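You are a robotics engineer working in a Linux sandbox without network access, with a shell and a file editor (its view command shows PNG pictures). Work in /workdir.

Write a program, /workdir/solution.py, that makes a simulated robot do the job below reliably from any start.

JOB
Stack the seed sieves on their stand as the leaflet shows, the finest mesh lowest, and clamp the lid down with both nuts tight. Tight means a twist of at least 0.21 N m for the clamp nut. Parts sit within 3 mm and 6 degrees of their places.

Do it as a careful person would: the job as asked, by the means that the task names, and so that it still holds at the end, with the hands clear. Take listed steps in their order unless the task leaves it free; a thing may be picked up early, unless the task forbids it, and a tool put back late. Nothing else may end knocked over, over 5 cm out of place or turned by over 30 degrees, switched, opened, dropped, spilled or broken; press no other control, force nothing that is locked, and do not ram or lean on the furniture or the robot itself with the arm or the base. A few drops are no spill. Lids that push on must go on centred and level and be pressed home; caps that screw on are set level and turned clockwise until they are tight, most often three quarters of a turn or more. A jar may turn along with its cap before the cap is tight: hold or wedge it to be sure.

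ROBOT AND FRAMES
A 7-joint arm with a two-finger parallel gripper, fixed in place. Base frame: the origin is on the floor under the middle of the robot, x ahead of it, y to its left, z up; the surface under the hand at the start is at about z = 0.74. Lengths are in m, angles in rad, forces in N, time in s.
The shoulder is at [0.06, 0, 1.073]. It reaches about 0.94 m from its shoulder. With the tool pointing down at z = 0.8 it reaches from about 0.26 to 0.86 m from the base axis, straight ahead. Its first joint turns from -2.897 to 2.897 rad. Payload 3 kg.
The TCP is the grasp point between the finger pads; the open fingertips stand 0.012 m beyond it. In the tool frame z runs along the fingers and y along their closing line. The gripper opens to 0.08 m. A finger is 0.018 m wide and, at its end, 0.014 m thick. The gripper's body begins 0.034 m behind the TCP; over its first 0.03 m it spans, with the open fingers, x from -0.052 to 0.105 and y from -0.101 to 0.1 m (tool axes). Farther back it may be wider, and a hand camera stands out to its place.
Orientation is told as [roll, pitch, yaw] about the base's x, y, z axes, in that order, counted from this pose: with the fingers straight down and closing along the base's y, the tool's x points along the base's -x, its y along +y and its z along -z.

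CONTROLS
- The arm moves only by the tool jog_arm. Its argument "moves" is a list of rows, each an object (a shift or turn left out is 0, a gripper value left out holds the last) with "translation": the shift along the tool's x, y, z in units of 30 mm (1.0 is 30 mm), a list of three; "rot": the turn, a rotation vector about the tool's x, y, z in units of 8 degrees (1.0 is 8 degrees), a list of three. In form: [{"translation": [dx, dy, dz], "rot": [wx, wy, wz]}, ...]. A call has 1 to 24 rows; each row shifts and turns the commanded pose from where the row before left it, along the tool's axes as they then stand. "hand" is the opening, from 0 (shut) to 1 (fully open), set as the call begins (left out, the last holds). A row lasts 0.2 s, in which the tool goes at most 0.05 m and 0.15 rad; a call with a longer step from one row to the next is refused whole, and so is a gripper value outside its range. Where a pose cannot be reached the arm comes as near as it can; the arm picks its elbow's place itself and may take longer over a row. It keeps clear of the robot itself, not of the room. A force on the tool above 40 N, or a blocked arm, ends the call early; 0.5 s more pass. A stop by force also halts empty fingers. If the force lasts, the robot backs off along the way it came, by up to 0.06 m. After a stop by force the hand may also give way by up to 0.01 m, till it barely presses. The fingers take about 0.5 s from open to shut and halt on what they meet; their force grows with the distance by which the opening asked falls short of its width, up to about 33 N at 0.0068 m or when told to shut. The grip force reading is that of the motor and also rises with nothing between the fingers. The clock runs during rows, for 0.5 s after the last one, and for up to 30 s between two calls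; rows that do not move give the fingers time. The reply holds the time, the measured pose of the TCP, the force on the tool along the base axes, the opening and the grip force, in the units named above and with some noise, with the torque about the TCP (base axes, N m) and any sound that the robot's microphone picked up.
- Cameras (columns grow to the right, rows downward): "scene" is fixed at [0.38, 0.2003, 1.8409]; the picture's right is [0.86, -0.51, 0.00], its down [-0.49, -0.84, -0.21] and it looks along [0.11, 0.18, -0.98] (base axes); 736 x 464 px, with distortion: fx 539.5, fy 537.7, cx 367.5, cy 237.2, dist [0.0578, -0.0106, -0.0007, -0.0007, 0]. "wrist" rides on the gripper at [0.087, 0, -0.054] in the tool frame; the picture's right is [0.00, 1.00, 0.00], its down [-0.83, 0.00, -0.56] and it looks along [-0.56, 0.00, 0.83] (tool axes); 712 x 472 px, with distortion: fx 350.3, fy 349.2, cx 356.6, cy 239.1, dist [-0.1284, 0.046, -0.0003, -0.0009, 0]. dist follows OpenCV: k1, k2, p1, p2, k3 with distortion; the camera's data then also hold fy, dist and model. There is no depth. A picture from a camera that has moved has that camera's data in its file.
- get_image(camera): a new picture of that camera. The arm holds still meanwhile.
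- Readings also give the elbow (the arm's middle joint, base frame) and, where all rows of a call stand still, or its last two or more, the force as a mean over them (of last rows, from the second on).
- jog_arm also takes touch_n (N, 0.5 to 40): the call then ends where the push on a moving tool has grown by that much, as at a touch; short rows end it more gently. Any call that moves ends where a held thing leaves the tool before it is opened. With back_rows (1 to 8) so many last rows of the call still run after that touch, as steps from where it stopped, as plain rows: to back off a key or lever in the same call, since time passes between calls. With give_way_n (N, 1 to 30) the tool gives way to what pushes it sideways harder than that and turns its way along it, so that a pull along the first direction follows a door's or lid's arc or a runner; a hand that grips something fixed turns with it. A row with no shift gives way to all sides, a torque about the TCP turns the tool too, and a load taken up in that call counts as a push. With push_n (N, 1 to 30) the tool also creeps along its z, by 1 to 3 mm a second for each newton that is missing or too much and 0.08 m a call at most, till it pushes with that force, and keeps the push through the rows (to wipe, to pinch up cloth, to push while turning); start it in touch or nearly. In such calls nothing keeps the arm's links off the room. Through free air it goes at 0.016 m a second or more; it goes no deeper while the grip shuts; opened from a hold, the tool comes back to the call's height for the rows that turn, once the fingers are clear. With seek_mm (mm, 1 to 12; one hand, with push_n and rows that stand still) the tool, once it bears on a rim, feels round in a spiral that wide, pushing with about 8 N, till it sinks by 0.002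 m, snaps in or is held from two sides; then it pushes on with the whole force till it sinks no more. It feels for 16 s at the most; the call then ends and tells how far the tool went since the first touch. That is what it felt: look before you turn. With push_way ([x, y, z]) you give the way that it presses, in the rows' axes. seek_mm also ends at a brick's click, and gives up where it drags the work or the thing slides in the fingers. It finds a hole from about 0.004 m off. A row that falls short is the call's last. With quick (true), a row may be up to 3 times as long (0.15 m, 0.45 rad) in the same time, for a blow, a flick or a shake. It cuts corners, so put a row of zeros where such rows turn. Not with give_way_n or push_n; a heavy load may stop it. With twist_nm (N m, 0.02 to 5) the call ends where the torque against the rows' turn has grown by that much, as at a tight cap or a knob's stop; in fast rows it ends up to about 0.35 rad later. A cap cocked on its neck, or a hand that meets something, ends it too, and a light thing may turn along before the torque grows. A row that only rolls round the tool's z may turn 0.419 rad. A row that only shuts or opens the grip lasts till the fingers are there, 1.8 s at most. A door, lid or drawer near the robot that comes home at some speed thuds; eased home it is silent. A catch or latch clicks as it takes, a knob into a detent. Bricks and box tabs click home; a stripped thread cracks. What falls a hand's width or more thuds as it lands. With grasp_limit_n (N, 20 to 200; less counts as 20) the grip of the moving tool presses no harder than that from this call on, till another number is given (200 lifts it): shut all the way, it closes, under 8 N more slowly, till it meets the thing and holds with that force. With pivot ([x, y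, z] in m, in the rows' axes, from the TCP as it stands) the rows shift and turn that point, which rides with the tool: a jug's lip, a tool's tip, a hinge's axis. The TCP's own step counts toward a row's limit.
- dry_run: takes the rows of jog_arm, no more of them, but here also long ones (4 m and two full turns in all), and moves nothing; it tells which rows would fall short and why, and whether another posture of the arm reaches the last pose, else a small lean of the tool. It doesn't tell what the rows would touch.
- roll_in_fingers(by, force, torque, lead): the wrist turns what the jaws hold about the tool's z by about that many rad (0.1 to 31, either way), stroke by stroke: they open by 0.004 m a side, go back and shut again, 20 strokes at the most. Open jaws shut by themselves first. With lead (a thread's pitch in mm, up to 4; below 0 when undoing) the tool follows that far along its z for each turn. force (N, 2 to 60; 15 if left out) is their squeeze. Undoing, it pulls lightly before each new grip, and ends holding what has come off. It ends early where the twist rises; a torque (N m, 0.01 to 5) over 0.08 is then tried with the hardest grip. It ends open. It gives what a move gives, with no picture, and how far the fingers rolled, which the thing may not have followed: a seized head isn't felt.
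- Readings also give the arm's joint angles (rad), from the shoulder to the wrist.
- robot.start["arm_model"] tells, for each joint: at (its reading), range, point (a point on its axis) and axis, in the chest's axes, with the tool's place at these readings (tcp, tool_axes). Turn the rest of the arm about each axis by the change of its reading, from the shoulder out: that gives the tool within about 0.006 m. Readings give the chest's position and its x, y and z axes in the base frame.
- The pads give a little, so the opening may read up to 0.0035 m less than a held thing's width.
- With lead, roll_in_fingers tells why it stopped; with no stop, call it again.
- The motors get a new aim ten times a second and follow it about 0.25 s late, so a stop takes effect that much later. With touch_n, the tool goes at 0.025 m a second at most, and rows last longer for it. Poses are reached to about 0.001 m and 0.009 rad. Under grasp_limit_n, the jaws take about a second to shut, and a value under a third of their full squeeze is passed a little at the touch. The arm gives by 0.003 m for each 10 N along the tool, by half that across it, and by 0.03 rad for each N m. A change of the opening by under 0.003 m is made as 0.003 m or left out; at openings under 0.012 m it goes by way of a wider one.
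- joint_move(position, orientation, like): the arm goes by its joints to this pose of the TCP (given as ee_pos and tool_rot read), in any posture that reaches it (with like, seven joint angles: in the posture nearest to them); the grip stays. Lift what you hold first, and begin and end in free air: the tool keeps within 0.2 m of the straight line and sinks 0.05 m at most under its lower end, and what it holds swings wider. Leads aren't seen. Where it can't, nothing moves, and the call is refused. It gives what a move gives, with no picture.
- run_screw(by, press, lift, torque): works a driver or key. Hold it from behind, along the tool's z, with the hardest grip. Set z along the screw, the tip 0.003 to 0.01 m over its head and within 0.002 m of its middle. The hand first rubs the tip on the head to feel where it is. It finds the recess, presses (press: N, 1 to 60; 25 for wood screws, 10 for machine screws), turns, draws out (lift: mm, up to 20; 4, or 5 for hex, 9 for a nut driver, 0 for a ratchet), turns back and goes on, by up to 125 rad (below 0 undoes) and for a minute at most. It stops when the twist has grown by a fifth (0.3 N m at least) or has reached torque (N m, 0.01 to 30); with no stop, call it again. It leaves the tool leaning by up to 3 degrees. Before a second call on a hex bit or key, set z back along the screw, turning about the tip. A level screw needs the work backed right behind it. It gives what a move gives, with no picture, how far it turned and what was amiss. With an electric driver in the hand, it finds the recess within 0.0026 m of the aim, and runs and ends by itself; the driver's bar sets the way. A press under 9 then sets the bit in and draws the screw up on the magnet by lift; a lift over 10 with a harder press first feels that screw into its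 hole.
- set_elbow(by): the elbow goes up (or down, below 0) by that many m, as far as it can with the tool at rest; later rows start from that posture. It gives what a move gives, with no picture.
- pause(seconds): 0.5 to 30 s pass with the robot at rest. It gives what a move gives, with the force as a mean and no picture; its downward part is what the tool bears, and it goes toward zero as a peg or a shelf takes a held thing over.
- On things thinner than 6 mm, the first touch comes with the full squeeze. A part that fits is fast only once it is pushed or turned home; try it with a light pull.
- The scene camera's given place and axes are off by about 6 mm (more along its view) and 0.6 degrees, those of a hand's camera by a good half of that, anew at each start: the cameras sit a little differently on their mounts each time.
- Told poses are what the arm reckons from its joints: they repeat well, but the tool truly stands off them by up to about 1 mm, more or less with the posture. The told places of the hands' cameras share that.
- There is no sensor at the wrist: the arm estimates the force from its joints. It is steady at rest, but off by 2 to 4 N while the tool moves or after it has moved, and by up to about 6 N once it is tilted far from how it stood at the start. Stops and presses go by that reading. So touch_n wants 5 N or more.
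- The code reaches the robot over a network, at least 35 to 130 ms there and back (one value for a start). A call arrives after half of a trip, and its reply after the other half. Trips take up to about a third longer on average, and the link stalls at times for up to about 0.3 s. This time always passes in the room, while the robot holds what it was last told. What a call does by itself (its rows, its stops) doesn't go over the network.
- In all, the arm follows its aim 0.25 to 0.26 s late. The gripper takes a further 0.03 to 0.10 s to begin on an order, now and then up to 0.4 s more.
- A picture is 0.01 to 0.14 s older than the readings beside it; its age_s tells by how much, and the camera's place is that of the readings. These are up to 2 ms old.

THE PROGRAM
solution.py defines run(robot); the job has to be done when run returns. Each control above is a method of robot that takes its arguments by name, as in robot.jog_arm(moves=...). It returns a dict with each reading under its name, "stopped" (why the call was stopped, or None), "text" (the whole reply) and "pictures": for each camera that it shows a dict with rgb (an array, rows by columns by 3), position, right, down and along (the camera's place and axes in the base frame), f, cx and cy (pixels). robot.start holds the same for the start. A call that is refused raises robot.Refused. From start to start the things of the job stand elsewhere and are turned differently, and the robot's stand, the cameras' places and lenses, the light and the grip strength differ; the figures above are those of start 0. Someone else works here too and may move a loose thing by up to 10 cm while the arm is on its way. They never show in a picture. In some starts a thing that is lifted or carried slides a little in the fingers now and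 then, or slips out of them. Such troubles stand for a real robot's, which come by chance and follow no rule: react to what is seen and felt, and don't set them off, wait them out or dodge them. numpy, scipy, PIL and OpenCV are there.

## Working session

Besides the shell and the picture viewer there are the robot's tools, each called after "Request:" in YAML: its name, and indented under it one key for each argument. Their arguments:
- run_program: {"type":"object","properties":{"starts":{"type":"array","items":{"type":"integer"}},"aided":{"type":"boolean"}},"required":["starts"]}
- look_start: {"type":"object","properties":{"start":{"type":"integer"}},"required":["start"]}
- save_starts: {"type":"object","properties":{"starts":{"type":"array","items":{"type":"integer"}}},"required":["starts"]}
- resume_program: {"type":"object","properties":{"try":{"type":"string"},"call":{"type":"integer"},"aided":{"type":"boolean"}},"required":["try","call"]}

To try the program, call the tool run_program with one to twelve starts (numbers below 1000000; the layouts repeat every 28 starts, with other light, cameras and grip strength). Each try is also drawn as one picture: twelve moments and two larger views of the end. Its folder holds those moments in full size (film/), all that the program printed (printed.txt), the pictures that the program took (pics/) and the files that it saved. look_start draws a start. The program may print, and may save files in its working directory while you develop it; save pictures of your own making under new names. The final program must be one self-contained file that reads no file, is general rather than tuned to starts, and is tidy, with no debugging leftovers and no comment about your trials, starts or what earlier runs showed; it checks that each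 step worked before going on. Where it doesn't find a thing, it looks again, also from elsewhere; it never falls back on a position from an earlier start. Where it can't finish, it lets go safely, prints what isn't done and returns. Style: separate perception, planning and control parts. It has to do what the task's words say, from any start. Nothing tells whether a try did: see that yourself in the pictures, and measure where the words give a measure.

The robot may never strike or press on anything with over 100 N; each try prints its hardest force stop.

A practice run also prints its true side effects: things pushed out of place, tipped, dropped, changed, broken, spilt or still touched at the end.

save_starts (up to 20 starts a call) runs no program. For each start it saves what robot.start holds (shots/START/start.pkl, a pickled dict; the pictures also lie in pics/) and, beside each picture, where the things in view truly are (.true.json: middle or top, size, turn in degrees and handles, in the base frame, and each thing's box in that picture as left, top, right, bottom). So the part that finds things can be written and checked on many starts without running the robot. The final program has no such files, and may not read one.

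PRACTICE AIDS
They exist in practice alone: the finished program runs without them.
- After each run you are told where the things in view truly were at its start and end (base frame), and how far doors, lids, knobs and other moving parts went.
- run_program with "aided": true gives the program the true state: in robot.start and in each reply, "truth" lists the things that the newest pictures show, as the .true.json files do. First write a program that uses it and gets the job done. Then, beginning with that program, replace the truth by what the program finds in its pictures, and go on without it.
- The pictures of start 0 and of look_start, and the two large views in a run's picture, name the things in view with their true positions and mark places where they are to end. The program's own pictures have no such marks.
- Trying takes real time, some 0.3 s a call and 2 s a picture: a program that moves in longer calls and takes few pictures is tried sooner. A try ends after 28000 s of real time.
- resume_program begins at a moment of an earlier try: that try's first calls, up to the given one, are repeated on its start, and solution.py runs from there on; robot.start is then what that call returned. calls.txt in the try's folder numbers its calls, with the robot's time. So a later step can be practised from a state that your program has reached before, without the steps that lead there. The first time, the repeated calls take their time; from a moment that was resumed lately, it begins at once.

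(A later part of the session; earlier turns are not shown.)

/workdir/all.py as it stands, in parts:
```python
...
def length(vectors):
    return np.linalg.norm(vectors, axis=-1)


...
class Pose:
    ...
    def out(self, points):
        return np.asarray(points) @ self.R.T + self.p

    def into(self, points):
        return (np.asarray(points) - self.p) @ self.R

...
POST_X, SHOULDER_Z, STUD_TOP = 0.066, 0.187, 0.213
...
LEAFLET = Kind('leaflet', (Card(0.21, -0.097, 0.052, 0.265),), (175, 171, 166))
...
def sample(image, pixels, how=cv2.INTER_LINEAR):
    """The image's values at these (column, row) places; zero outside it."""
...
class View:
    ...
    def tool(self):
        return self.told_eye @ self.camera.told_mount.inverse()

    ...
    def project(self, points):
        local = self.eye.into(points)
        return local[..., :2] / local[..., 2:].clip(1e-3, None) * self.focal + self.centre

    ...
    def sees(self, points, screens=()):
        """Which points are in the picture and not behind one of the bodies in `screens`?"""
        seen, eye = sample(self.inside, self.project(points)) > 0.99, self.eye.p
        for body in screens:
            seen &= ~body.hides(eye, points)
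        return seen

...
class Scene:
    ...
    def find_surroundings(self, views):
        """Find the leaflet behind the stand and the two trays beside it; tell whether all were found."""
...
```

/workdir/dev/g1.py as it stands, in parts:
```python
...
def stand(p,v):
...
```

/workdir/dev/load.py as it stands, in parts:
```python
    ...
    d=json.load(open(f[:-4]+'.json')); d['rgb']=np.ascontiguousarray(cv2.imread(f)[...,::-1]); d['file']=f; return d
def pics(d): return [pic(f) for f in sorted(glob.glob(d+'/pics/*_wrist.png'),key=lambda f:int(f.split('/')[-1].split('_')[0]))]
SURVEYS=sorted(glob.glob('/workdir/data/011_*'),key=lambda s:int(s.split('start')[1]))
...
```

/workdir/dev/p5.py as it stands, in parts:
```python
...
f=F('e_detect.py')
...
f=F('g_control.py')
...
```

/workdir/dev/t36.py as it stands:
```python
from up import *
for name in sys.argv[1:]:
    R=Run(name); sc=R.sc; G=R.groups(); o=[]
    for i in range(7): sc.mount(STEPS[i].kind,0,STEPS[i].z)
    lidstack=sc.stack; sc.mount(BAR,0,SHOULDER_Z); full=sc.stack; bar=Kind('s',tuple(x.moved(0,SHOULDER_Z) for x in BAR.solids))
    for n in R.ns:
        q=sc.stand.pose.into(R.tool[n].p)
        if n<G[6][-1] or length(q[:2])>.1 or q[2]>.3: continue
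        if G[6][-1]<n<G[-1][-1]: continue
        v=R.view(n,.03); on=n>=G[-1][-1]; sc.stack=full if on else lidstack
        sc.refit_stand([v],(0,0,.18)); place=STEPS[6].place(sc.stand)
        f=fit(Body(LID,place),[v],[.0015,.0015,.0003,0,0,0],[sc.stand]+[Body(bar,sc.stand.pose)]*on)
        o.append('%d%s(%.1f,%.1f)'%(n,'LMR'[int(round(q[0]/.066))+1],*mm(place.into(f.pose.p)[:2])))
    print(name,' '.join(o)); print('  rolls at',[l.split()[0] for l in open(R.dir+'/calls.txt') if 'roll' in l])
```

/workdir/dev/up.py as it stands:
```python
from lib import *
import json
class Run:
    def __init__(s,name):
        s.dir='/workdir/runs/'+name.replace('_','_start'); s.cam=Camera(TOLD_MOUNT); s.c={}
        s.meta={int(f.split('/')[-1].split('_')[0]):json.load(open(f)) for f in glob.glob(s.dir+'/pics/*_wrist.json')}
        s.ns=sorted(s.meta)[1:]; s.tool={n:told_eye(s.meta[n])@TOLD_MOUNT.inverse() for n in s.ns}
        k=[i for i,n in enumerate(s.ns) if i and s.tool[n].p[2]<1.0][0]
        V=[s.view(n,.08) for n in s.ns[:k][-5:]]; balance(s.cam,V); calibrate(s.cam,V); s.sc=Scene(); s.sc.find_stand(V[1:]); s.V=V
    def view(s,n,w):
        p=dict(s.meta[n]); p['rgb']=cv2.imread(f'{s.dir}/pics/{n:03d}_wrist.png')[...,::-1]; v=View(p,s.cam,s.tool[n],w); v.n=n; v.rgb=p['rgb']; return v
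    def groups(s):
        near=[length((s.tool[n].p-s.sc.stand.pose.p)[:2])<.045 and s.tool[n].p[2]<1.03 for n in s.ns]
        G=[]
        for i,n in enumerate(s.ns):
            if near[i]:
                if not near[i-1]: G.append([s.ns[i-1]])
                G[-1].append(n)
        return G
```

Request:
run_program:
  starts: [136,137,138,139,140,141,142,143,144,145,146,147]

```text
start 136: the program ran to its end; ended at 1176 s after 547 calls; force stops 0; side effects: none; picture: runs/045_start136/film.png
truly, at the start (base frame, m): sieve stand middle [0.545, -0.079, 0.846], turned -103.0 degrees; catch pan middle [0.679, 0.09, 0.76], turned -89.0 degrees; blue sieve middle [0.566, 0.298, 0.76], turned -89.0 degrees; green sieve middle [0.668, 0.395, 0.756], turned 90.0 degrees; yellow sieve middle [0.569, 0.088, 0.76], turned -89.0 degrees; orange sieve middle [0.676, 0.3, 0.76], turned -89.0 degrees; red sieve middle [0.567, 0.193, 0.76], turned -89.0 degrees; sieve lid middle [0.675, -0.243, 0.758], turned 178.0 degrees; clamp bar middle [0.556, -0.407, 0.758], turned -89.0 degrees; steel washer middle [0.636, -0.416, 0.754], turned -89.0 degrees; steel washer middle [0.637, -0.476, 0.754], turned -89.0 degrees; clamp nut middle [0.758, -0.528, 0.75], turned 11.0 degrees; clamp nut middle [0.707, -0.351, 0.752], turned -2.0 degrees
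truly, at the end (base frame, m): sieve stand middle [0.544, -0.079, 0.846], turned -103.0 degrees; catch pan middle [0.545, -0.079, 0.771], turned -71.0 degrees; blue sieve middle [0.545, -0.079, 0.795], turned -144.0 degrees; green sieve middle [0.545, -0.079, 0.819], turned 33.0 degrees; yellow sieve middle [0.545, -0.079, 0.843], turned -83.0 degrees; orange sieve middle [0.545, -0.079, 0.867], turned -139.0 degrees; red sieve middle [0.545, -0.079, 0.891], turned -133.0 degrees; sieve lid middle [0.545, -0.079, 0.913], turned 165.0 degrees; clamp bar middle [0.545, -0.078, 0.932], turned 77.0 degrees; steel washer middle [0.529, -0.143, 0.938], turned -96.0 degrees; steel washer middle [0.559, -0.015, 0.938], turned -80.0 degrees; clamp nut middle [0.529, -0.143, 0.947], turned 11.0 degrees; clamp nut middle [0.559, -0.014, 0.947], turned -16.0 degrees; sieve tray middle [0.622, 0.194, 0.744], turned -89.0 degrees
Attempt 1 to place the lid: the lid has left the fingers.
Attempt 1 to place the clamp bar: the clamp bar has left the fingers.
The left nut bears a twist of more than 0.48 N m.
Attempt 1 to place the right nut: the right nut had to be set down for a straighter grip.
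The right nut bears a twist of more than 0.37 N m.
The left nut bears a twist of more than 0.39 N m.
The sieves are stacked and the lid is clamped down with both nuts tight.

start 137: the program ran to its end; ended at 957 s after 459 calls; force stops 0; side effects: none; picture: runs/045_start137/film.png
truly, at the start (base frame, m): sieve stand middle [0.599, 0.098, 0.846], turned -81.0 degrees; catch pan middle [0.618, 0.287, 0.76], turned -80.0 degrees; blue sieve middle [0.473, 0.475, 0.76], turned -80.0 degrees; green sieve middle [0.6, 0.39, 0.76], turned -80.0 degrees; yellow sieve middle [0.51, 0.268, 0.76], turned -80.0 degrees; orange sieve middle [0.582, 0.494, 0.76], turned -80.0 degrees; red sieve middle [0.491, 0.371, 0.76], turned -80.0 degrees; sieve lid middle [0.58, -0.081, 0.758], turned -54.0 degrees; clamp bar middle [0.608, -0.226, 0.758], turned -78.0 degrees; steel washer middle [0.688, -0.219, 0.754], turned -78.0 degrees; steel washer middle [0.701, -0.277, 0.754], turned -78.0 degrees; clamp nut middle [0.759, -0.169, 0.752], turned -79.0 degrees; clamp nut middle [0.791, -0.088, 0.747], turned 20.0 degrees; clamp parts tray middle [0.67, -0.161, 0.746], turned -78.0 degrees
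truly, at the end (base frame, m): sieve stand middle [0.598, 0.099, 0.846], turned -81.0 degrees; catch pan middle [0.599, 0.099, 0.771], turned -109.0 degrees; blue sieve middle [0.599, 0.098, 0.795], turned -131.0 degrees; green sieve middle [0.599, 0.098, 0.819], turned -118.0 degrees; yellow sieve middle [0.598, 0.098, 0.843], turned -103.0 degrees; orange sieve middle [0.598, 0.098, 0.867], turned -125.0 degrees; red sieve middle [0.598, 0.098, 0.891], turned -124.0 degrees; sieve lid middle [0.598, 0.098, 0.913], turned -36.0 degrees; clamp bar middle [0.599, 0.099, 0.932], turned -81.0 degrees; steel washer middle [0.609, 0.033, 0.938], turned -69.0 degrees; steel washer middle [0.588, 0.164, 0.938], turned -55.0 degrees; clamp nut middle [0.588, 0.164, 0.947], turned -122.0 degrees; clamp nut middle [0.608, 0.033, 0.947], turned -2.0 degrees
The left nut bears a twist of more than 0.34 N m.
The right nut bears a twist of more than 0.33 N m.
The left nut bears a twist of more than 0.33 N m.
The sieves are stacked and the lid is clamped down with both nuts tight.

start 138: the program ran to its end; ended at 1085 s after 500 calls; force stops 0; side effects: none; picture: runs/045_start138/film.png
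truly, at the start (base frame, m): sieve stand middle [0.497, 0.407, 0.846], turned -52.0 degrees; catch pan middle [0.475, 0.598, 0.76], turned -58.0 degrees; blue sieve middle [0.271, 0.718, 0.76], turned -58.0 degrees; green sieve middle [0.419, 0.687, 0.76], turned -58.0 degrees; yellow sieve middle [0.376, 0.523, 0.76], turned 11.0 degrees; orange sieve middle [0.25, 0.817, 0.756], turned -148.0 degrees; red sieve middle [0.308, 0.618, 0.76], turned 1.0 degrees; sieve lid middle [0.635, 0.292, 0.758], turned -97.0 degrees; clamp bar middle [0.627, 0.109, 0.758], turned -58.0 degrees; steel washer middle [0.7, 0.143, 0.754], turned -58.0 degrees; steel washer middle [0.732, 0.092, 0.754], turned -58.0 degrees; clamp nut middle [0.759, 0.18, 0.752], turned 32.0 degrees; clamp nut middle [0.813, 0.14, 0.752], turned -128.0 degrees; sieve tray middle [0.373, 0.658, 0.744], turned -58.0 degrees
truly, at the end (base frame, m): sieve stand middle [0.497, 0.407, 0.846], turned -51.0 degrees; catch pan middle [0.497, 0.408, 0.771], turned -24.0 degrees; blue sieve middle [0.498, 0.408, 0.795], turned -94.0 degrees; green sieve middle [0.498, 0.408, 0.819], turned -115.0 degrees; yellow sieve middle [0.497, 0.407, 0.843], turned 11.0 degrees; orange sieve middle [0.497, 0.407, 0.867], turned 153.0 degrees; red sieve middle [0.497, 0.407, 0.891], turned -41.0 degrees; sieve lid middle [0.497, 0.408, 0.913], turned -76.0 degrees; clamp bar middle [0.498, 0.407, 0.932], turned -51.0 degrees; steel washer middle [0.538, 0.356, 0.938], turned -40.0 degrees; steel washer middle [0.456, 0.458, 0.938], turned -42.0 degrees; clamp nut middle [0.456, 0.459, 0.947], turned 42.0 degrees; clamp nut middle [0.538, 0.356, 0.947], turned -114.0 degrees
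Attempt 1 to place the catch pan: the arm was stopped on its way (stopped in row 13: the held thing left the tool; the commanded pose is now the measured one).
Attempt 1 to place the green sieve: the green sieve does not lie where it was seen.
The left nut bears a twist of more than 0.31 N m.
The right nut bears a twist of more than 0.32 N m.
The left nut bears a twist of more than 0.32 N m.
The sieves are stacked and the lid is clamped down with both nuts tight.

start 139: the program ran to its end; ended at 1020 s after 476 calls; force stops 0; side effects: none; picture: runs/045_start139/film.png
truly, at the start (base frame, m): sieve stand middle [0.566, 0.075, 0.846], turned -77.0 degrees; catch pan middle [0.626, 0.577, 0.755], turned -156.0 degrees; blue sieve middle [0.515, 0.45, 0.76], turned -84.0 degrees; green sieve middle [0.634, 0.356, 0.76], turned -84.0 degrees; yellow sieve middle [0.613, 0.242, 0.76], turned -2.0 degrees; orange sieve middle [0.624, 0.461, 0.76], turned -84.0 degrees; red sieve middle [0.525, 0.345, 0.76], turned -84.0 degrees; sieve lid middle [0.544, -0.133, 0.758], turned -129.0 degrees; clamp bar middle [0.56, -0.279, 0.758], turned -86.0 degrees; steel washer middle [0.641, -0.283, 0.754], turned -86.0 degrees; steel washer middle [0.645, -0.342, 0.754], turned -86.0 degrees; clamp nut middle [0.7, -0.353, 0.752], turned 112.0 degrees; clamp nut middle [0.714, -0.218, 0.752], turned -31.0 degrees; sieve tray middle [0.58, 0.351, 0.744], turned -84.0 degrees
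truly, at the end (base frame, m): sieve stand middle [0.565, 0.074, 0.846], turned -77.0 degrees; catch pan middle [0.565, 0.074, 0.771], turned 162.0 degrees; blue sieve middle [0.565, 0.074, 0.795], turned -127.0 degrees; green sieve middle [0.565, 0.074, 0.819], turned -114.0 degrees; yellow sieve middle [0.565, 0.074, 0.843], turned 57.0 degrees; orange sieve middle [0.565, 0.074, 0.867], turned -121.0 degrees; red sieve middle [0.565, 0.074, 0.891], turned -120.0 degrees; sieve lid middle [0.565, 0.075, 0.913], turned -100.0 degrees; clamp bar middle [0.565, 0.075, 0.932], turned -77.0 degrees; steel washer middle [0.58, 0.01, 0.938], turned -54.0 degrees; steel washer middle [0.551, 0.139, 0.938], turned -56.0 degrees; clamp nut middle [0.58, 0.01, 0.947], turned -170.0 degrees; clamp nut middle [0.551, 0.139, 0.947], turned -26.0 degrees
Attempt 1 to place the right washer: the washer does not lie where it was seen.
The left nut bears a twist of more than 0.43 N m.
The right nut bears a twist of more than 0.44 N m.
The left nut bears a twist of more than 0.44 N m.
The sieves are stacked and the lid is clamped down with both nuts tight.

start 140: the program ran to its end; ended at 983 s after 461 calls; force stops 0; side effects: none; picture: runs/045_start140/film.png
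truly, at the start (base frame, m): sieve stand middle [0.522, 0.402, 0.846], turned -62.0 degrees; catch pan middle [0.503, 0.59, 0.76], turned -59.0 degrees; blue sieve middle [0.3, 0.713, 0.76], turned -59.0 degrees; green sieve middle [0.449, 0.68, 0.76], turned -59.0 degrees; yellow sieve middle [0.409, 0.533, 0.76], turned -59.0 degrees; orange sieve middle [0.394, 0.77, 0.76], turned -59.0 degrees; red sieve middle [0.332, 0.612, 0.76], turned -80.0 degrees; sieve lid middle [0.617, 0.256, 0.758], turned 130.0 degrees; clamp bar middle [0.659, 0.109, 0.758], turned -58.0 degrees; steel washer middle [0.732, 0.143, 0.754], turned -58.0 degrees; steel washer middle [0.764, 0.093, 0.754], turned -58.0 degrees; clamp nut middle [0.858, 0.135, 0.752], turned -131.0 degrees; clamp nut middle [0.741, 0.266, 0.752], turned -6.0 degrees
truly, at the end (base frame, m): sieve stand middle [0.522, 0.402, 0.846], turned -62.0 degrees; catch pan middle [0.522, 0.402, 0.771], turned -15.0 degrees; blue sieve middle [0.522, 0.402, 0.795], turned -103.0 degrees; green sieve middle [0.522, 0.402, 0.819], turned -102.0 degrees; yellow sieve middle [0.522, 0.402, 0.843], turned -69.0 degrees; orange sieve middle [0.522, 0.403, 0.867], turned -108.0 degrees; red sieve middle [0.522, 0.402, 0.891], turned -129.0 degrees; sieve lid middle [0.522, 0.403, 0.913], turned 95.0 degrees; clamp bar middle [0.522, 0.403, 0.932], turned -62.0 degrees; steel washer middle [0.553, 0.344, 0.938], turned -51.0 degrees; steel washer middle [0.491, 0.46, 0.938], turned -42.0 degrees; clamp nut middle [0.553, 0.344, 0.947], turned -141.0 degrees; clamp nut middle [0.491, 0.46, 0.947], turned -9.0 degrees
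The left nut bears a twist of more than 0.50 N m.
The right nut bears a twist of more than 0.51 N m.
The left nut bears a twist of more than 0.51 N m.
The sieves are stacked and the lid is clamped down with both nuts tight.

start 141: the program ran to its end; ended at 1009 s after 466 calls; force stops 0; side effects: none; picture: runs/045_start141/film.png
truly, at the start (base frame, m): sieve stand middle [0.648, 0.171, 0.846], turned -82.0 degrees; catch pan middle [0.7, 0.398, 0.76], turned -80.0 degrees; blue sieve middle [0.554, 0.585, 0.76], turned -80.0 degrees; green sieve middle [0.681, 0.501, 0.76], turned -80.0 degrees; yellow sieve middle [0.592, 0.378, 0.76], turned -80.0 degrees; orange sieve middle [0.662, 0.605, 0.76], turned -80.0 degrees; red sieve middle [0.573, 0.481, 0.76], turned -80.0 degrees; sieve lid middle [0.744, 0.02, 0.758], turned -45.0 degrees; clamp bar middle [0.706, -0.147, 0.758], turned -79.0 degrees; steel washer middle [0.786, -0.141, 0.754], turned -79.0 degrees; steel washer middle [0.798, -0.2, 0.754], turned -79.0 degrees; clamp nut middle [0.835, -0.07, 0.752], turned -81.0 degrees; clamp nut middle [0.894, -0.185, 0.752], turned -176.0 degrees
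truly, at the end (base frame, m): sieve stand middle [0.648, 0.171, 0.846], turned -82.0 degrees; catch pan middle [0.648, 0.171, 0.771], turned -114.0 degrees; blue sieve middle [0.648, 0.171, 0.795], turned -132.0 degrees; green sieve middle [0.648, 0.171, 0.819], turned -122.0 degrees; yellow sieve middle [0.648, 0.171, 0.843], turned -99.0 degrees; orange sieve middle [0.648, 0.171, 0.867], turned -118.0 degrees; red sieve middle [0.648, 0.171, 0.891], turned -127.0 degrees; sieve lid middle [0.648, 0.17, 0.913], turned 41.0 degrees; clamp bar middle [0.648, 0.17, 0.932], turned -82.0 degrees; steel washer middle [0.638, 0.236, 0.938], turned -75.0 degrees; clamp nut middle [0.639, 0.236, 0.947], turned -93.0 degrees; clamp nut middle [0.657, 0.106, 0.947], turned -3.0 degrees
The left nut bears a twist of more than 0.41 N m.
The right nut bears a twist of more than 0.33 N m.
The left nut bears a twist of more than 0.40 N m.
The sieves are stacked and the lid is clamped down with both nuts tight.

start 142: the program ran to its end; ended at 1038 s after 484 calls; force stops 0; side effects: none; picture: runs/045_start142/film.png
truly, at the start (base frame, m): sieve stand middle [0.427, 0.435, 0.846], turned -41.0 degrees; catch pan middle [0.397, 0.628, 0.76], turned -49.0 degrees; blue sieve middle [0.176, 0.712, 0.76], turned -49.0 degrees; green sieve middle [0.328, 0.706, 0.76], turned -49.0 degrees; yellow sieve middle [0.315, 0.555, 0.76], turned -49.0 degrees; orange sieve middle [0.258, 0.785, 0.76], turned -49.0 degrees; red sieve middle [0.078, 0.551, 0.755], turned -159.0 degrees; sieve lid middle [0.654, 0.339, 0.758], turned -48.0 degrees; clamp bar middle [0.63, 0.171, 0.758], turned -48.0 degrees; steel washer middle [0.697, 0.217, 0.754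], turned -48.0 degrees; steel washer middle [0.737, 0.172, 0.754], turned -48.0 degrees; clamp nut middle [0.844, 0.239, 0.749], turned 14.0 degrees; clamp nut middle [0.736, 0.28, 0.752], turned 170.0 degrees
truly, at the end (base frame, m): sieve stand middle [0.427, 0.435, 0.846], turned -41.0 degrees; catch pan middle [0.427, 0.434, 0.771], turned 76.0 degrees; blue sieve middle [0.427, 0.435, 0.795], turned -91.0 degrees; green sieve middle [0.427, 0.434, 0.819], turned -82.0 degrees; yellow sieve middle [0.427, 0.434, 0.843], turned -25.0 degrees; orange sieve middle [0.427, 0.434, 0.867], turned -86.0 degrees; red sieve middle [0.428, 0.435, 0.891], turned 151.0 degrees; sieve lid middle [0.428, 0.435, 0.913], turned 43.0 degrees; clamp bar middle [0.428, 0.435, 0.932], turned -41.0 degrees; steel washer middle [0.476, 0.392, 0.938], turned -27.0 degrees; steel washer middle [0.377, 0.478, 0.938], turned -34.0 degrees; clamp nut middle [0.476, 0.391, 0.947], turned -174.0 degrees; clamp nut middle [0.377, 0.478, 0.947], turned -162.0 degrees
The left nut bears a twist of more than 0.40 N m.
The right nut bears a twist of more than 0.45 N m.
The left nut bears a twist of more than 0.43 N m.
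The sieves are stacked and the lid is clamped down with both nuts tight.

start 143: the program ran to its end; ended at 964 s after 457 calls; force stops 0; side effects: none; picture: runs/045_start143/film.png
truly, at the start (base frame, m): sieve stand middle [0.562, 0.38, 0.846], turned -63.0 degrees; catch pan middle [0.558, 0.569, 0.76], turned -58.0 degrees; blue sieve middle [0.334, 0.7, 0.76], turned -12.0 degrees; green sieve middle [0.502, 0.658, 0.76], turned -58.0 degrees; yellow sieve middle [0.472, 0.496, 0.76], turned 109.0 degrees; orange sieve middle [0.447, 0.748, 0.76], turned -58.0 degrees; red sieve middle [0.409, 0.601, 0.76], turned -58.0 degrees; sieve lid middle [0.685, 0.247, 0.758], turned 69.0 degrees; clamp bar middle [0.707, 0.079, 0.758], turned -58.0 degrees; steel washer middle [0.78, 0.113, 0.754], turned -58.0 degrees; steel washer middle [0.811, 0.062, 0.754], turned -58.0 degrees; clamp nut middle [0.787, 0.204, 0.752], turned -132.0 degrees; clamp nut middle [0.835, 0.176, 0.752], turned 108.0 degrees; sieve tray middle [0.456, 0.629, 0.744], turned -58.0 degrees
truly, at the end (base frame, m): sieve stand middle [0.562, 0.38, 0.846], turned -63.0 degrees; catch pan middle [0.561, 0.38, 0.771], turned -11.0 degrees; blue sieve middle [0.562, 0.38, 0.795], turned -64.0 degrees; green sieve middle [0.562, 0.38, 0.819], turned -98.0 degrees; yellow sieve middle [0.561, 0.38, 0.843], turned 116.0 degrees; orange sieve middle [0.561, 0.38, 0.867], turned -106.0 degrees; red sieve middle [0.562, 0.38, 0.891], turned -103.0 degrees; sieve lid middle [0.562, 0.381, 0.913], turned 84.0 degrees; clamp bar middle [0.563, 0.38, 0.932], turned -63.0 degrees; steel washer middle [0.532, 0.44, 0.938], turned -58.0 degrees; clamp nut middle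 [0.532, 0.439, 0.947], turned -151.0 degrees; clamp nut middle [0.592, 0.322, 0.947], turned 63.0 degrees
The left nut bears a twist of more than 0.38 N m.
The right nut bears a twist of more than 0.38 N m.
The left nut bears a twist of more than 0.39 N m.
The sieves are stacked and the lid is clamped down with both nuts tight.

start 144: the program ran to its end; ended at 1072 s after 513 calls; force stops 0; side effects: none; picture: runs/045_start144/film.png
truly, at the start (base frame, m): sieve stand middle [0.507, 0.132, 0.846], turned -79.0 degrees; catch pan middle [0.511, 0.43, 0.76], turned -172.0 degrees; blue sieve middle [0.494, 0.523, 0.76], turned -83.0 degrees; green sieve middle [0.616, 0.433, 0.76], turned -83.0 degrees; yellow sieve middle [0.521, 0.315, 0.76], turned -83.0 degrees; orange sieve middle [0.603, 0.537, 0.76], turned -83.0 degrees; red sieve middle [0.332, 0.389, 0.755], turned 176.0 degrees; sieve lid middle [0.654, -0.067, 0.758], turned -67.0 degrees; clamp bar middle [0.563, -0.178, 0.758], turned -83.0 degrees; steel washer middle [0.644, -0.178, 0.754], turned -83.0 degrees; steel washer middle [0.652, -0.238, 0.754], turned -83.0 degrees; clamp nut middle [0.767, -0.154, 0.75], turned -142.0 degrees; clamp nut middle [0.867, -0.224, 0.747], turned 73.0 degrees; clamp parts tray middle [0.632, -0.119, 0.746], turned -83.0 degrees
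truly, at the end (base frame, m): sieve stand middle [0.506, 0.132, 0.846], turned -79.0 degrees; catch pan middle [0.507, 0.133, 0.771], turned 149.0 degrees; blue sieve middle [0.506, 0.133, 0.795], turned -134.0 degrees; green sieve middle [0.506, 0.133, 0.819], turned -118.0 degrees; yellow sieve middle [0.507, 0.133, 0.843], turned -47.0 degrees; orange sieve middle [0.506, 0.133, 0.867], turned -125.0 degrees; red sieve middle [0.507, 0.133, 0.891], turned 143.0 degrees; sieve lid middle [0.507, 0.134, 0.913], turned -17.0 degrees; clamp bar middle [0.506, 0.133, 0.932], turned -79.0 degrees; steel washer middle [0.519, 0.068, 0.938], turned -74.0 degrees; clamp nut middle [0.519, 0.068, 0.947], turned -158.0 degrees; clamp nut middle [0.493, 0.197, 0.947], turned 77.0 degrees
Attempt 1 to place the red sieve: the fingers met something above the red sieve.
Attempt 1 to place the right washer: the washer does not lie where it was seen.
The left nut bears a twist of more than 0.37 N m.
The right nut bears a twist of more than 0.37 N m.
The left nut bears a twist of more than 0.37 N m.
The sieves are stacked and the lid is clamped down with both nuts tight.

start 145: the program ran to its end; ended at 1015 s after 476 calls; force stops 0; side effects: none; picture: runs/045_start145/film.png
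truly, at the start (base frame, m): sieve stand middle [0.492, 0.411, 0.846], turned -55.0 degrees; catch pan middle [0.433, 0.597, 0.76], turned -58.0 degrees; blue sieve middle [0.227, 0.716, 0.76], turned -58.0 degrees; green sieve middle [0.377, 0.686, 0.76], turned -58.0 degrees; yellow sieve middle [0.34, 0.539, 0.76], turned -58.0 degrees; orange sieve middle [0.32, 0.775, 0.76], turned -58.0 degrees; red sieve middle [0.283, 0.627, 0.76], turned -58.0 degrees; sieve lid middle [0.55, 0.244, 0.758], turned 16.0 degrees; clamp bar middle [0.611, 0.113, 0.758], turned -57.0 degrees; steel washer middle [0.683, 0.148, 0.754], turned -57.0 degrees; steel washer middle [0.716, 0.098, 0.754], turned -57.0 degrees; clamp nut middle [0.837, 0.143, 0.749], turned -33.0 degrees; clamp nut middle [0.78, 0.237, 0.747], turned -82.0 degrees; clamp parts tray middle [0.646, 0.196, 0.746], turned -57.0 degrees
truly, at the end (base frame, m): sieve stand middle [0.492, 0.411, 0.846], turned -55.0 degrees; catch pan middle [0.492, 0.411, 0.771], turned -83.0 degrees; blue sieve middle [0.492, 0.412, 0.795], turned -110.0 degrees; green sieve middle [0.493, 0.411, 0.819], turned -98.0 degrees; yellow sieve middle [0.493, 0.411, 0.843], turned -73.0 degrees; orange sieve middle [0.493, 0.411, 0.867], turned -95.0 degrees; red sieve middle [0.492, 0.411, 0.891], turned -104.0 degrees; sieve lid middle [0.493, 0.411, 0.913], turned 28.0 degrees; clamp bar middle [0.492, 0.412, 0.932], turned -55.0 degrees; steel washer middle [0.454, 0.464, 0.938], turned -44.0 degrees; steel washer middle [0.529, 0.357, 0.938], turned -50.0 degrees; clamp nut middle [0.53, 0.356, 0.947], turned 145.0 degrees; clamp nut middle [0.454, 0.465, 0.947], turned -111.0 degrees
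The left nut bears a twist of more than 0.48 N m.
The right nut bears a twist of more than 0.48 N m.
The left nut bears a twist of more than 0.48 N m.
The sieves are stacked and the lid is clamped down with both nuts tight.

start 146: the program ran to its end; ended at 1095 s after 513 calls; force stops 0; side effects: none; picture: runs/045_start146/film.png
truly, at the start (base frame, m): sieve stand middle [0.533, -0.032, 0.846], turned -92.0 degrees; catch pan middle [0.671, 0.146, 0.76], turned -93.0 degrees; blue sieve middle [0.573, 0.362, 0.76], turned -93.0 degrees; green sieve middle [0.677, 0.251, 0.76], turned -93.0 degrees; yellow sieve middle [0.552, 0.192, 0.76], turned 53.0 degrees; orange sieve middle [0.683, 0.356, 0.76], turned -93.0 degrees; red sieve middle [0.46, 0.311, 0.755], turned -98.0 degrees; sieve lid middle [0.615, -0.217, 0.758], turned -106.0 degrees; clamp bar middle [0.537, -0.344, 0.758], turned -92.0 degrees; steel washer middle [0.616, -0.356, 0.754], turned -92.0 degrees; steel washer middle [0.615, -0.416, 0.754], turned -92.0 degrees; clamp nut middle [0.714, -0.366, 0.752], turned -106.0 degrees; clamp nut middle [0.743, -0.477, 0.747], turned -109.0 degrees; sieve tray middle [0.622, 0.254, 0.744], turned -93.0 degrees
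truly, at the end (base frame, m): sieve stand middle [0.533, -0.032, 0.846], turned -92.0 degrees; catch pan middle [0.533, -0.032, 0.771], turned -80.0 degrees; blue sieve middle [0.533, -0.032, 0.795], turned -146.0 degrees; green sieve middle [0.533, -0.032, 0.819], turned -128.0 degrees; yellow sieve middle [0.533, -0.032, 0.843], turned 20.0 degrees; orange sieve middle [0.533, -0.032, 0.867], turned -49.0 degrees; red sieve middle [0.533, -0.033, 0.891], turned -148.0 degrees; sieve lid middle [0.533, -0.032, 0.913], turned -5.0 degrees; clamp bar middle [0.533, -0.032, 0.932], turned -92.0 degrees; steel washer middle [0.53, -0.098, 0.938], turned -71.0 degrees; clamp nut middle [0.53, -0.098, 0.947], turned -75.0 degrees; clamp nut middle [0.535, 0.034, 0.947], turned -96.0 degrees
Attempt 1 to place the orange sieve: the arm was stopped on its way (stopped in row 9: the held thing left the tool; the commanded pose is now the measured one).
The left nut bears a twist of more than 0.51 N m.
Attempt 1 to place the right nut: the nut does not lie where it was seen.
The right nut bears a twist of more than 0.52 N m.
The left nut bears a twist of more than 0.51 N m.
The sieves are stacked and the lid is clamped down with both nuts tight.

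start 147: the program ran to its end; ended at 932 s after 446 calls; force stops 0; side effects: none; picture: runs/045_start147/film.png
truly, at the start (base frame, m): sieve stand middle [0.547, 0.142, 0.846], turned -81.0 degrees; catch pan middle [0.591, 0.329, 0.76], turned -77.0 degrees; blue sieve middle [0.438, 0.51, 0.76], turned -77.0 degrees; green sieve middle [0.568, 0.432, 0.76], turned -77.0 degrees; yellow sieve middle [0.484, 0.305, 0.76], turned -77.0 degrees; orange sieve middle [0.535, 0.55, 0.76], turned 5.0 degrees; red sieve middle [0.262, 0.433, 0.755], turned -105.0 degrees; sieve lid middle [0.577, -0.008, 0.758], turned 30.0 degrees; clamp bar middle [0.59, -0.177, 0.758], turned -76.0 degrees; steel washer middle [0.67, -0.167, 0.754], turned -76.0 degrees; steel washer middle [0.685, -0.225, 0.754], turned -76.0 degrees; clamp nut middle [0.693, 0.003, 0.752], turned -55.0 degrees; clamp nut middle [0.804, -0.162, 0.747], turned 144.0 degrees; sieve tray middle [0.514, 0.42, 0.744], turned -77.0 degrees; sieve leaflet middle [0.827, 0.261, 0.873], turned -80.0 degrees
truly, at the end (base frame, m): sieve stand middle [0.547, 0.142, 0.846], turned -81.0 degrees; catch pan middle [0.547, 0.142, 0.771], turned -41.0 degrees; blue sieve middle [0.547, 0.143, 0.795], turned -132.0 degrees; green sieve middle [0.547, 0.142, 0.819], turned -122.0 degrees; yellow sieve middle [0.547, 0.142, 0.843], turned -85.0 degrees; orange sieve middle [0.547, 0.142, 0.867], turned -44.0 degrees; red sieve middle [0.547, 0.142, 0.891], turned -172.0 degrees; sieve lid middle [0.547, 0.143, 0.913], turned 31.0 degrees; clamp bar middle [0.547, 0.141, 0.932], turned -81.0 degrees; steel washer middle [0.557, 0.077, 0.938], turned -72.0 degrees; steel washer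 middle [0.537, 0.207, 0.938], turned -68.0 degrees; clamp nut middle [0.537, 0.207, 0.947], turned -78.0 degrees; clamp nut middle [0.556, 0.077, 0.947], turned 102.0 degrees
The left nut bears a twist of more than 0.47 N m.
The right nut bears a twist of more than 0.48 N m.
The left nut bears a twist of more than 0.48 N m.
The sieves are stacked and the lid is clamped down with both nuts tight.
```

```bash
cd /workdir/dev && cat > t39.py <<'EOF'
from up import *
tiles=[]
names=[f'036_{n}' for n in range(124,136)]+[f'045_{n}' for n in range(136,148)]+[f'032_{n}' for n in range(120,124)]
for name in names:
    R=Run(name); sc=R.sc; sc.find_surroundings(R.V[1:]); card=LEAFLET.solids[0]
    u,v=np.meshgrid(np.linspace(0,1,270),np.linspace(1,0,190))
    P=sc.leaflet.pose.out(card.corner+np.stack([u,v,0*u],-1)@card.axes)
    best=max(R.V,key=lambda w:w.sees(P[::10,::10].reshape(-1,3),[sc.stand,*w.hand]).mean())
    t=(sample(best.image,best.project(P))*R.cam.gains).clip(0,255).astype(np.uint8).copy()
    cv2.putText(t,name[4:],(2,14),0,.5,(255,0,0),1); tiles.append(t)
cv2.imwrite('/workdir/dev/leaflets_all.png',np.vstack([np.hstack(tiles[i:i+7]) for i in range(0,28,7)])[...,::-1])
tiles=[]
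for n in (141,143,144,146):
    d=f'/workdir/runs/045_start{n}/pics'; fs=sorted(glob.glob(d+'/*_wrist.png'),key=lambda f:int(f.split('/')[-1].split('_')[0]))
    tiles.append(np.vstack([cv2.resize(cv2.imread(f)[270:470,236:476],None,fx=1.5,fy=1.5) for f in (fs[-3],fs[-1])]))
cv2.imwrite('/workdir/dev/washers_end.png',np.hstack(tiles))
EOF
timeout 570 python3 t39.py; ls -la leaflets_all.png washers_end.png
```

```text
-rw-r--r-- 1 agent agent 1906283 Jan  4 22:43 leaflets_all.png
-rw-r--r-- 1 agent agent 1072741 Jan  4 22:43 washers_end.png
```

View /workdir/runs/045_start146/film.png

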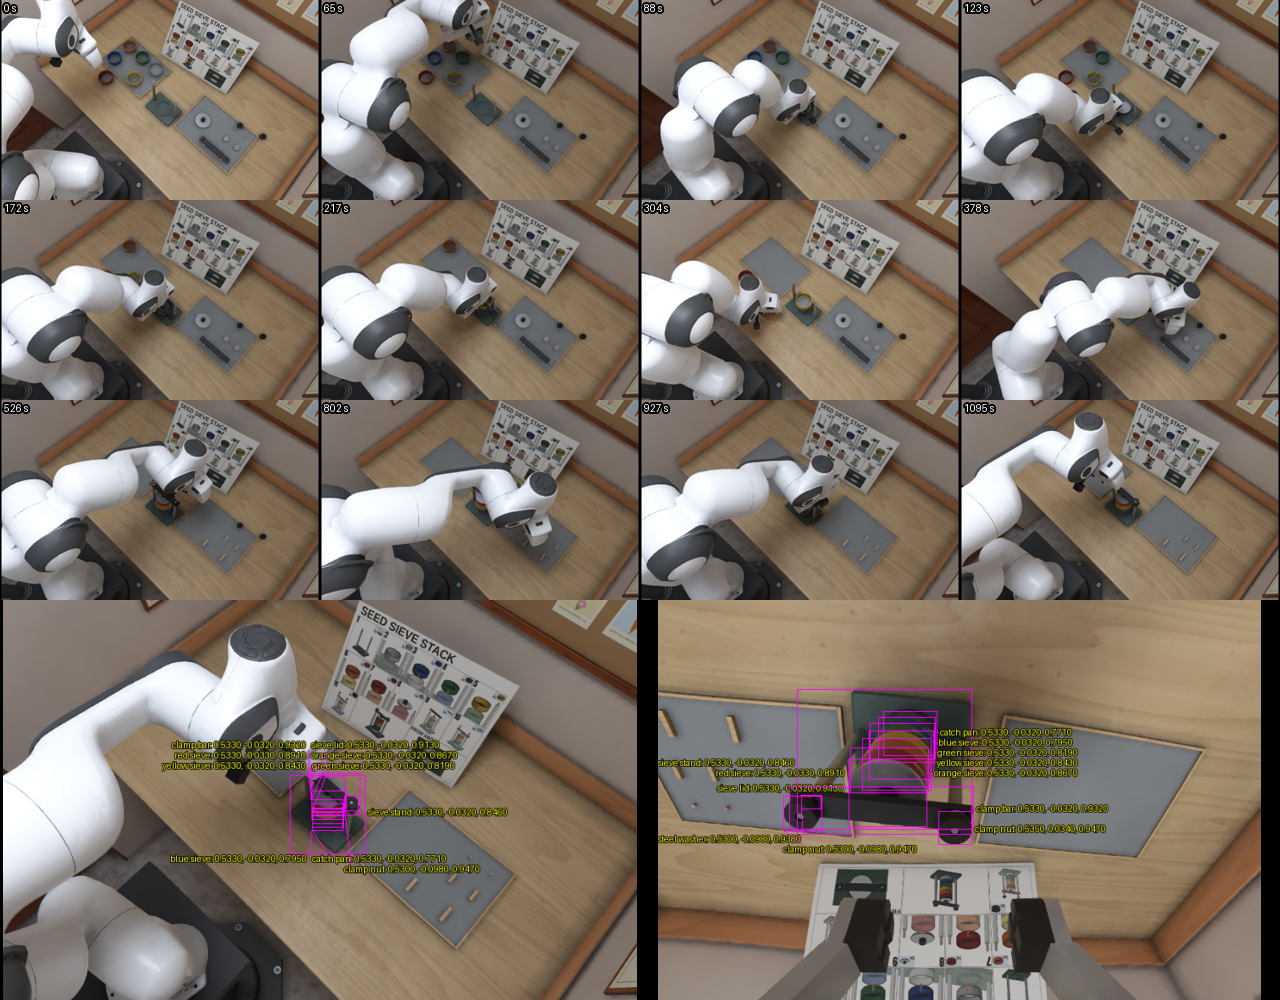

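View /workdir/dev/leaflets_all.png

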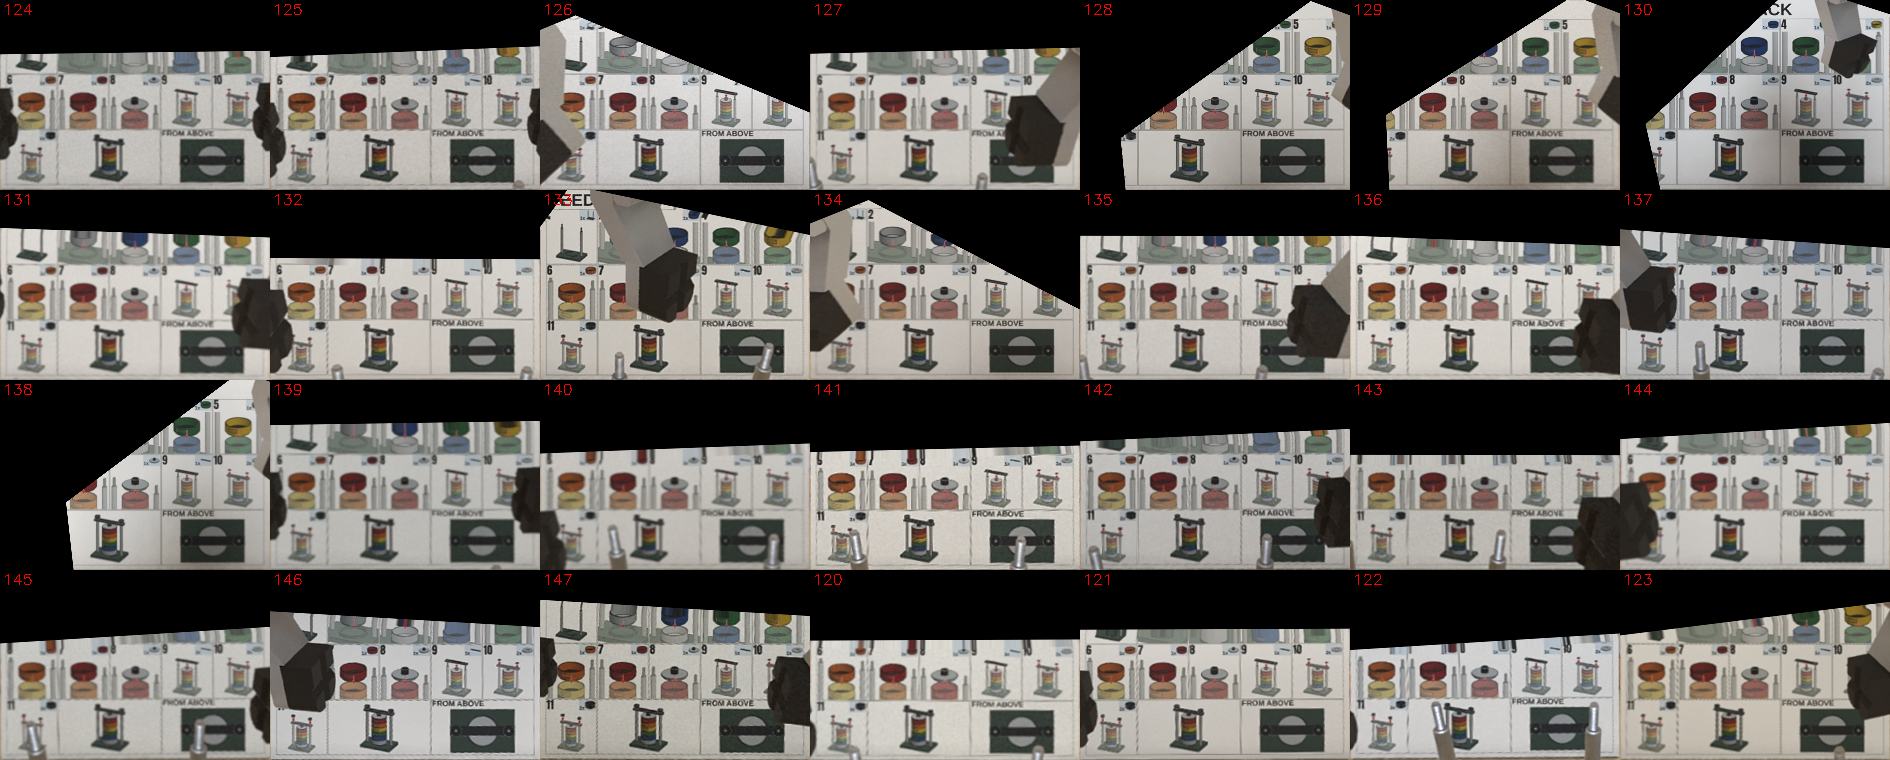

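View /workdir/dev/washers_end.png

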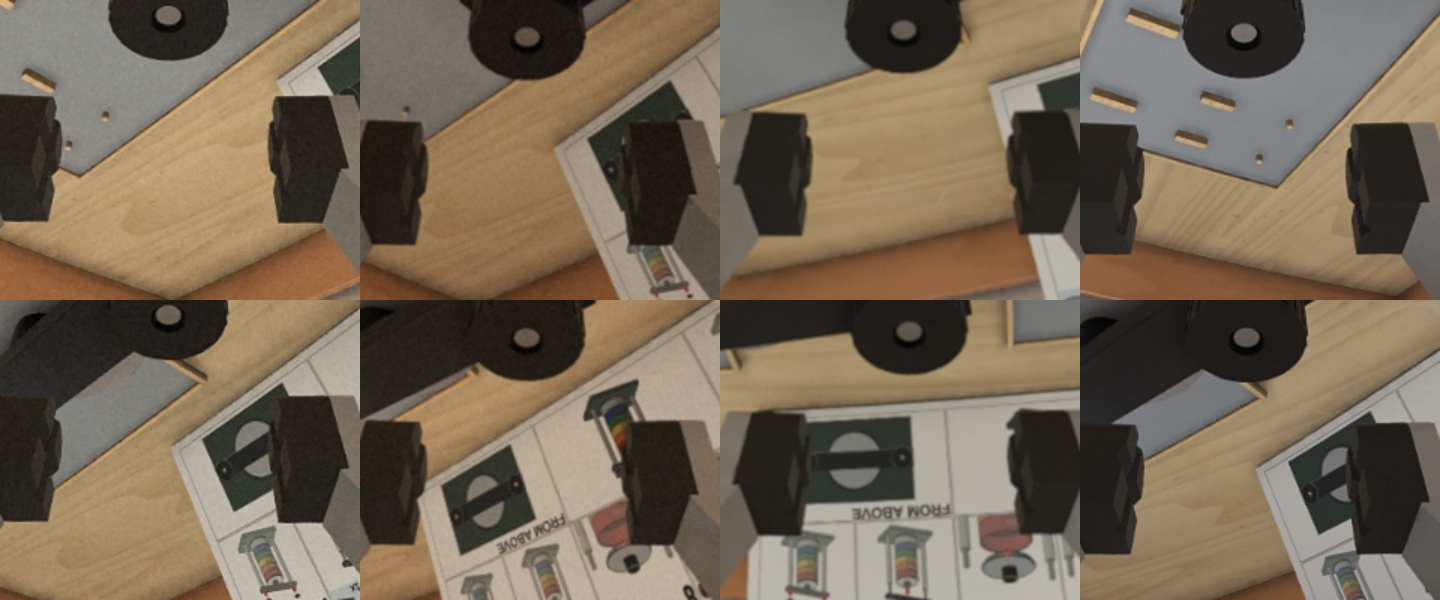

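```bash
cd /workdir/dev && python3 - <<'EOF'
import cv2,glob,numpy as np
tiles=[]
for n in (141,143,144,146):
    d=f'/workdir/runs/045_start{n}/pics'; fs=sorted(glob.glob(d+'/*_wrist.png'),key=lambda f:int(f.split('/')[-1].split('_')[0]))
    tiles.append(np.vstack([cv2.resize(cv2.imread(f)[185:335,276:436],None,fx=1.8,fy=1.8,interpolation=cv2.INTER_CUBIC) for f in (fs[-3],fs[-1])]))
cv2.imwrite('washers_end2.png',((np.hstack(tiles)/255)**.6*255).astype(np.uint8))
EOF
```

```text
(no output)
```

View /workdir/dev/washers_end2.png

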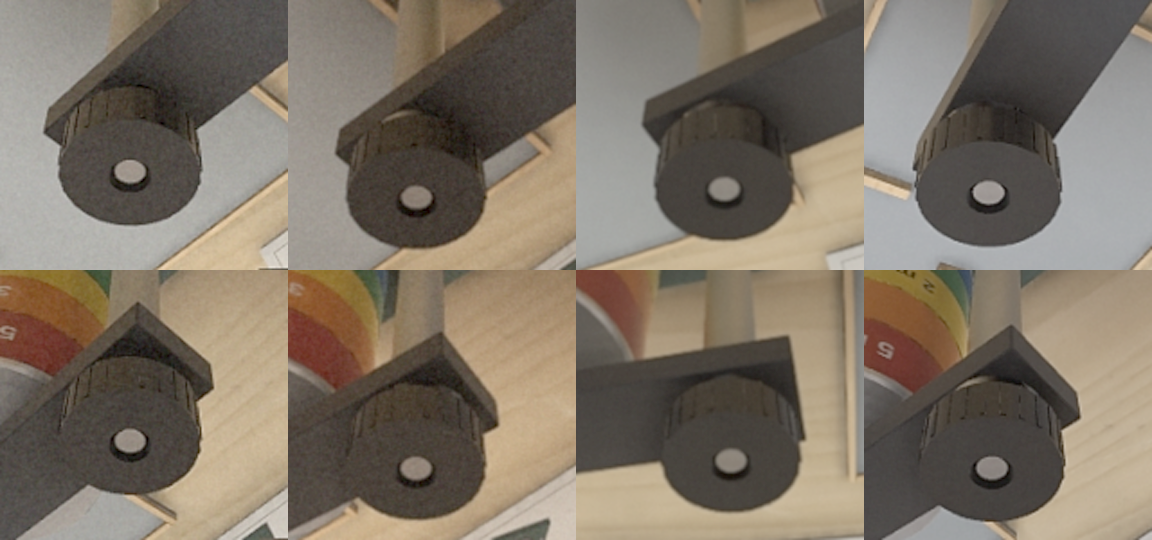

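```bash
cd /workdir/dev && cat > t40.py <<'EOF'
from up import *
tiles=[]
for n in (141,143,144,146):
    R=Run(f'045_{n}'); st=R.sc.stand.pose; col=[]; last=R.groups()[-1][-1]
    for x in (-POST_X,POST_X):
        near=[k for k in R.ns if k>last and length((st.into(R.tool[k].p)-(x,0,0))[:2])<.012 and st.into(R.tool[k].p)[2]<.27]
        v=R.view(near[1],.036); c=v.project(st.out((x,0,.2))).astype(int)
        col.append(cv2.resize(v.image[c[1]-55:c[1]+55,c[0]-70:c[0]+70].clip(0,255),None,fx=1.6,fy=1.6))
    tiles.append(np.vstack(col))
cv2.imwrite('washers_on.png',np.hstack(tiles)[...,::-1].astype(np.uint8))
EOF
python3 t40.py; for n in $(seq 136 147); do echo 045_$n; done | timeout 500 xargs -P 2 -I{} sh -c 'python3 t36.py {} 2>&1 | head -1' | awk '{print $1,$(NF-3),$(NF-2),$(NF-1),$NF}'
```

```text
045_137 472R(0.6,-0.4) 487R(0.7,-0.5) 494L(0.2,-0.5) 506L(0.2,-0.4)
045_136 562R(0.2,0.4) 579R(-0.0,0.3) 585L(-0.6,0.4) 598L(-0.7,0.4)
045_138 522R(0.3,0.0) 531R(-0.0,-0.0) 536L(-0.8,-0.0) 547L(-0.7,0.1)
045_139 491R(-0.4,-0.7) 505R(-0.6,-0.6) 512L(-1.0,-0.5) 523L(-0.7,-0.6)
045_140 472R(-0.3,0.1) 490R(-1.2,-0.8) 497L(-1.1,0.1) 507L(-0.9,-0.0)
045_141 475R(0.5,0.2) 490R(0.8,0.1) 497L(0.4,0.1) 511L(0.2,0.1)
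045_142 502R(0.6,0.7) 514R(0.2,0.7) 521L(-0.2,0.7) 531L(-0.1,0.8)
045_143 470R(0.1,0.4) 483R(-0.1,0.3) 490L(-0.7,0.4) 502L(-0.5,0.3)
045_144 536R(-0.9,0.9) 548R(-1.0,0.9) 554L(-1.3,1.1) 562L(-1.1,0.1)
045_145 486R(0.2,0.5) 503R(-0.8,0.6) 510L(-0.4,0.4) 524L(-0.5,0.4)
045_146 527R(0.4,-0.4) 545R(-1.0,-0.8) 551L(-0.1,-0.5) 564L(-0.2,-0.4)
045_147 461R(-0.2,0.6) 473R(-0.5,0.6) 480L(-0.9,0.5) 491L(-0.6,0.7)
```

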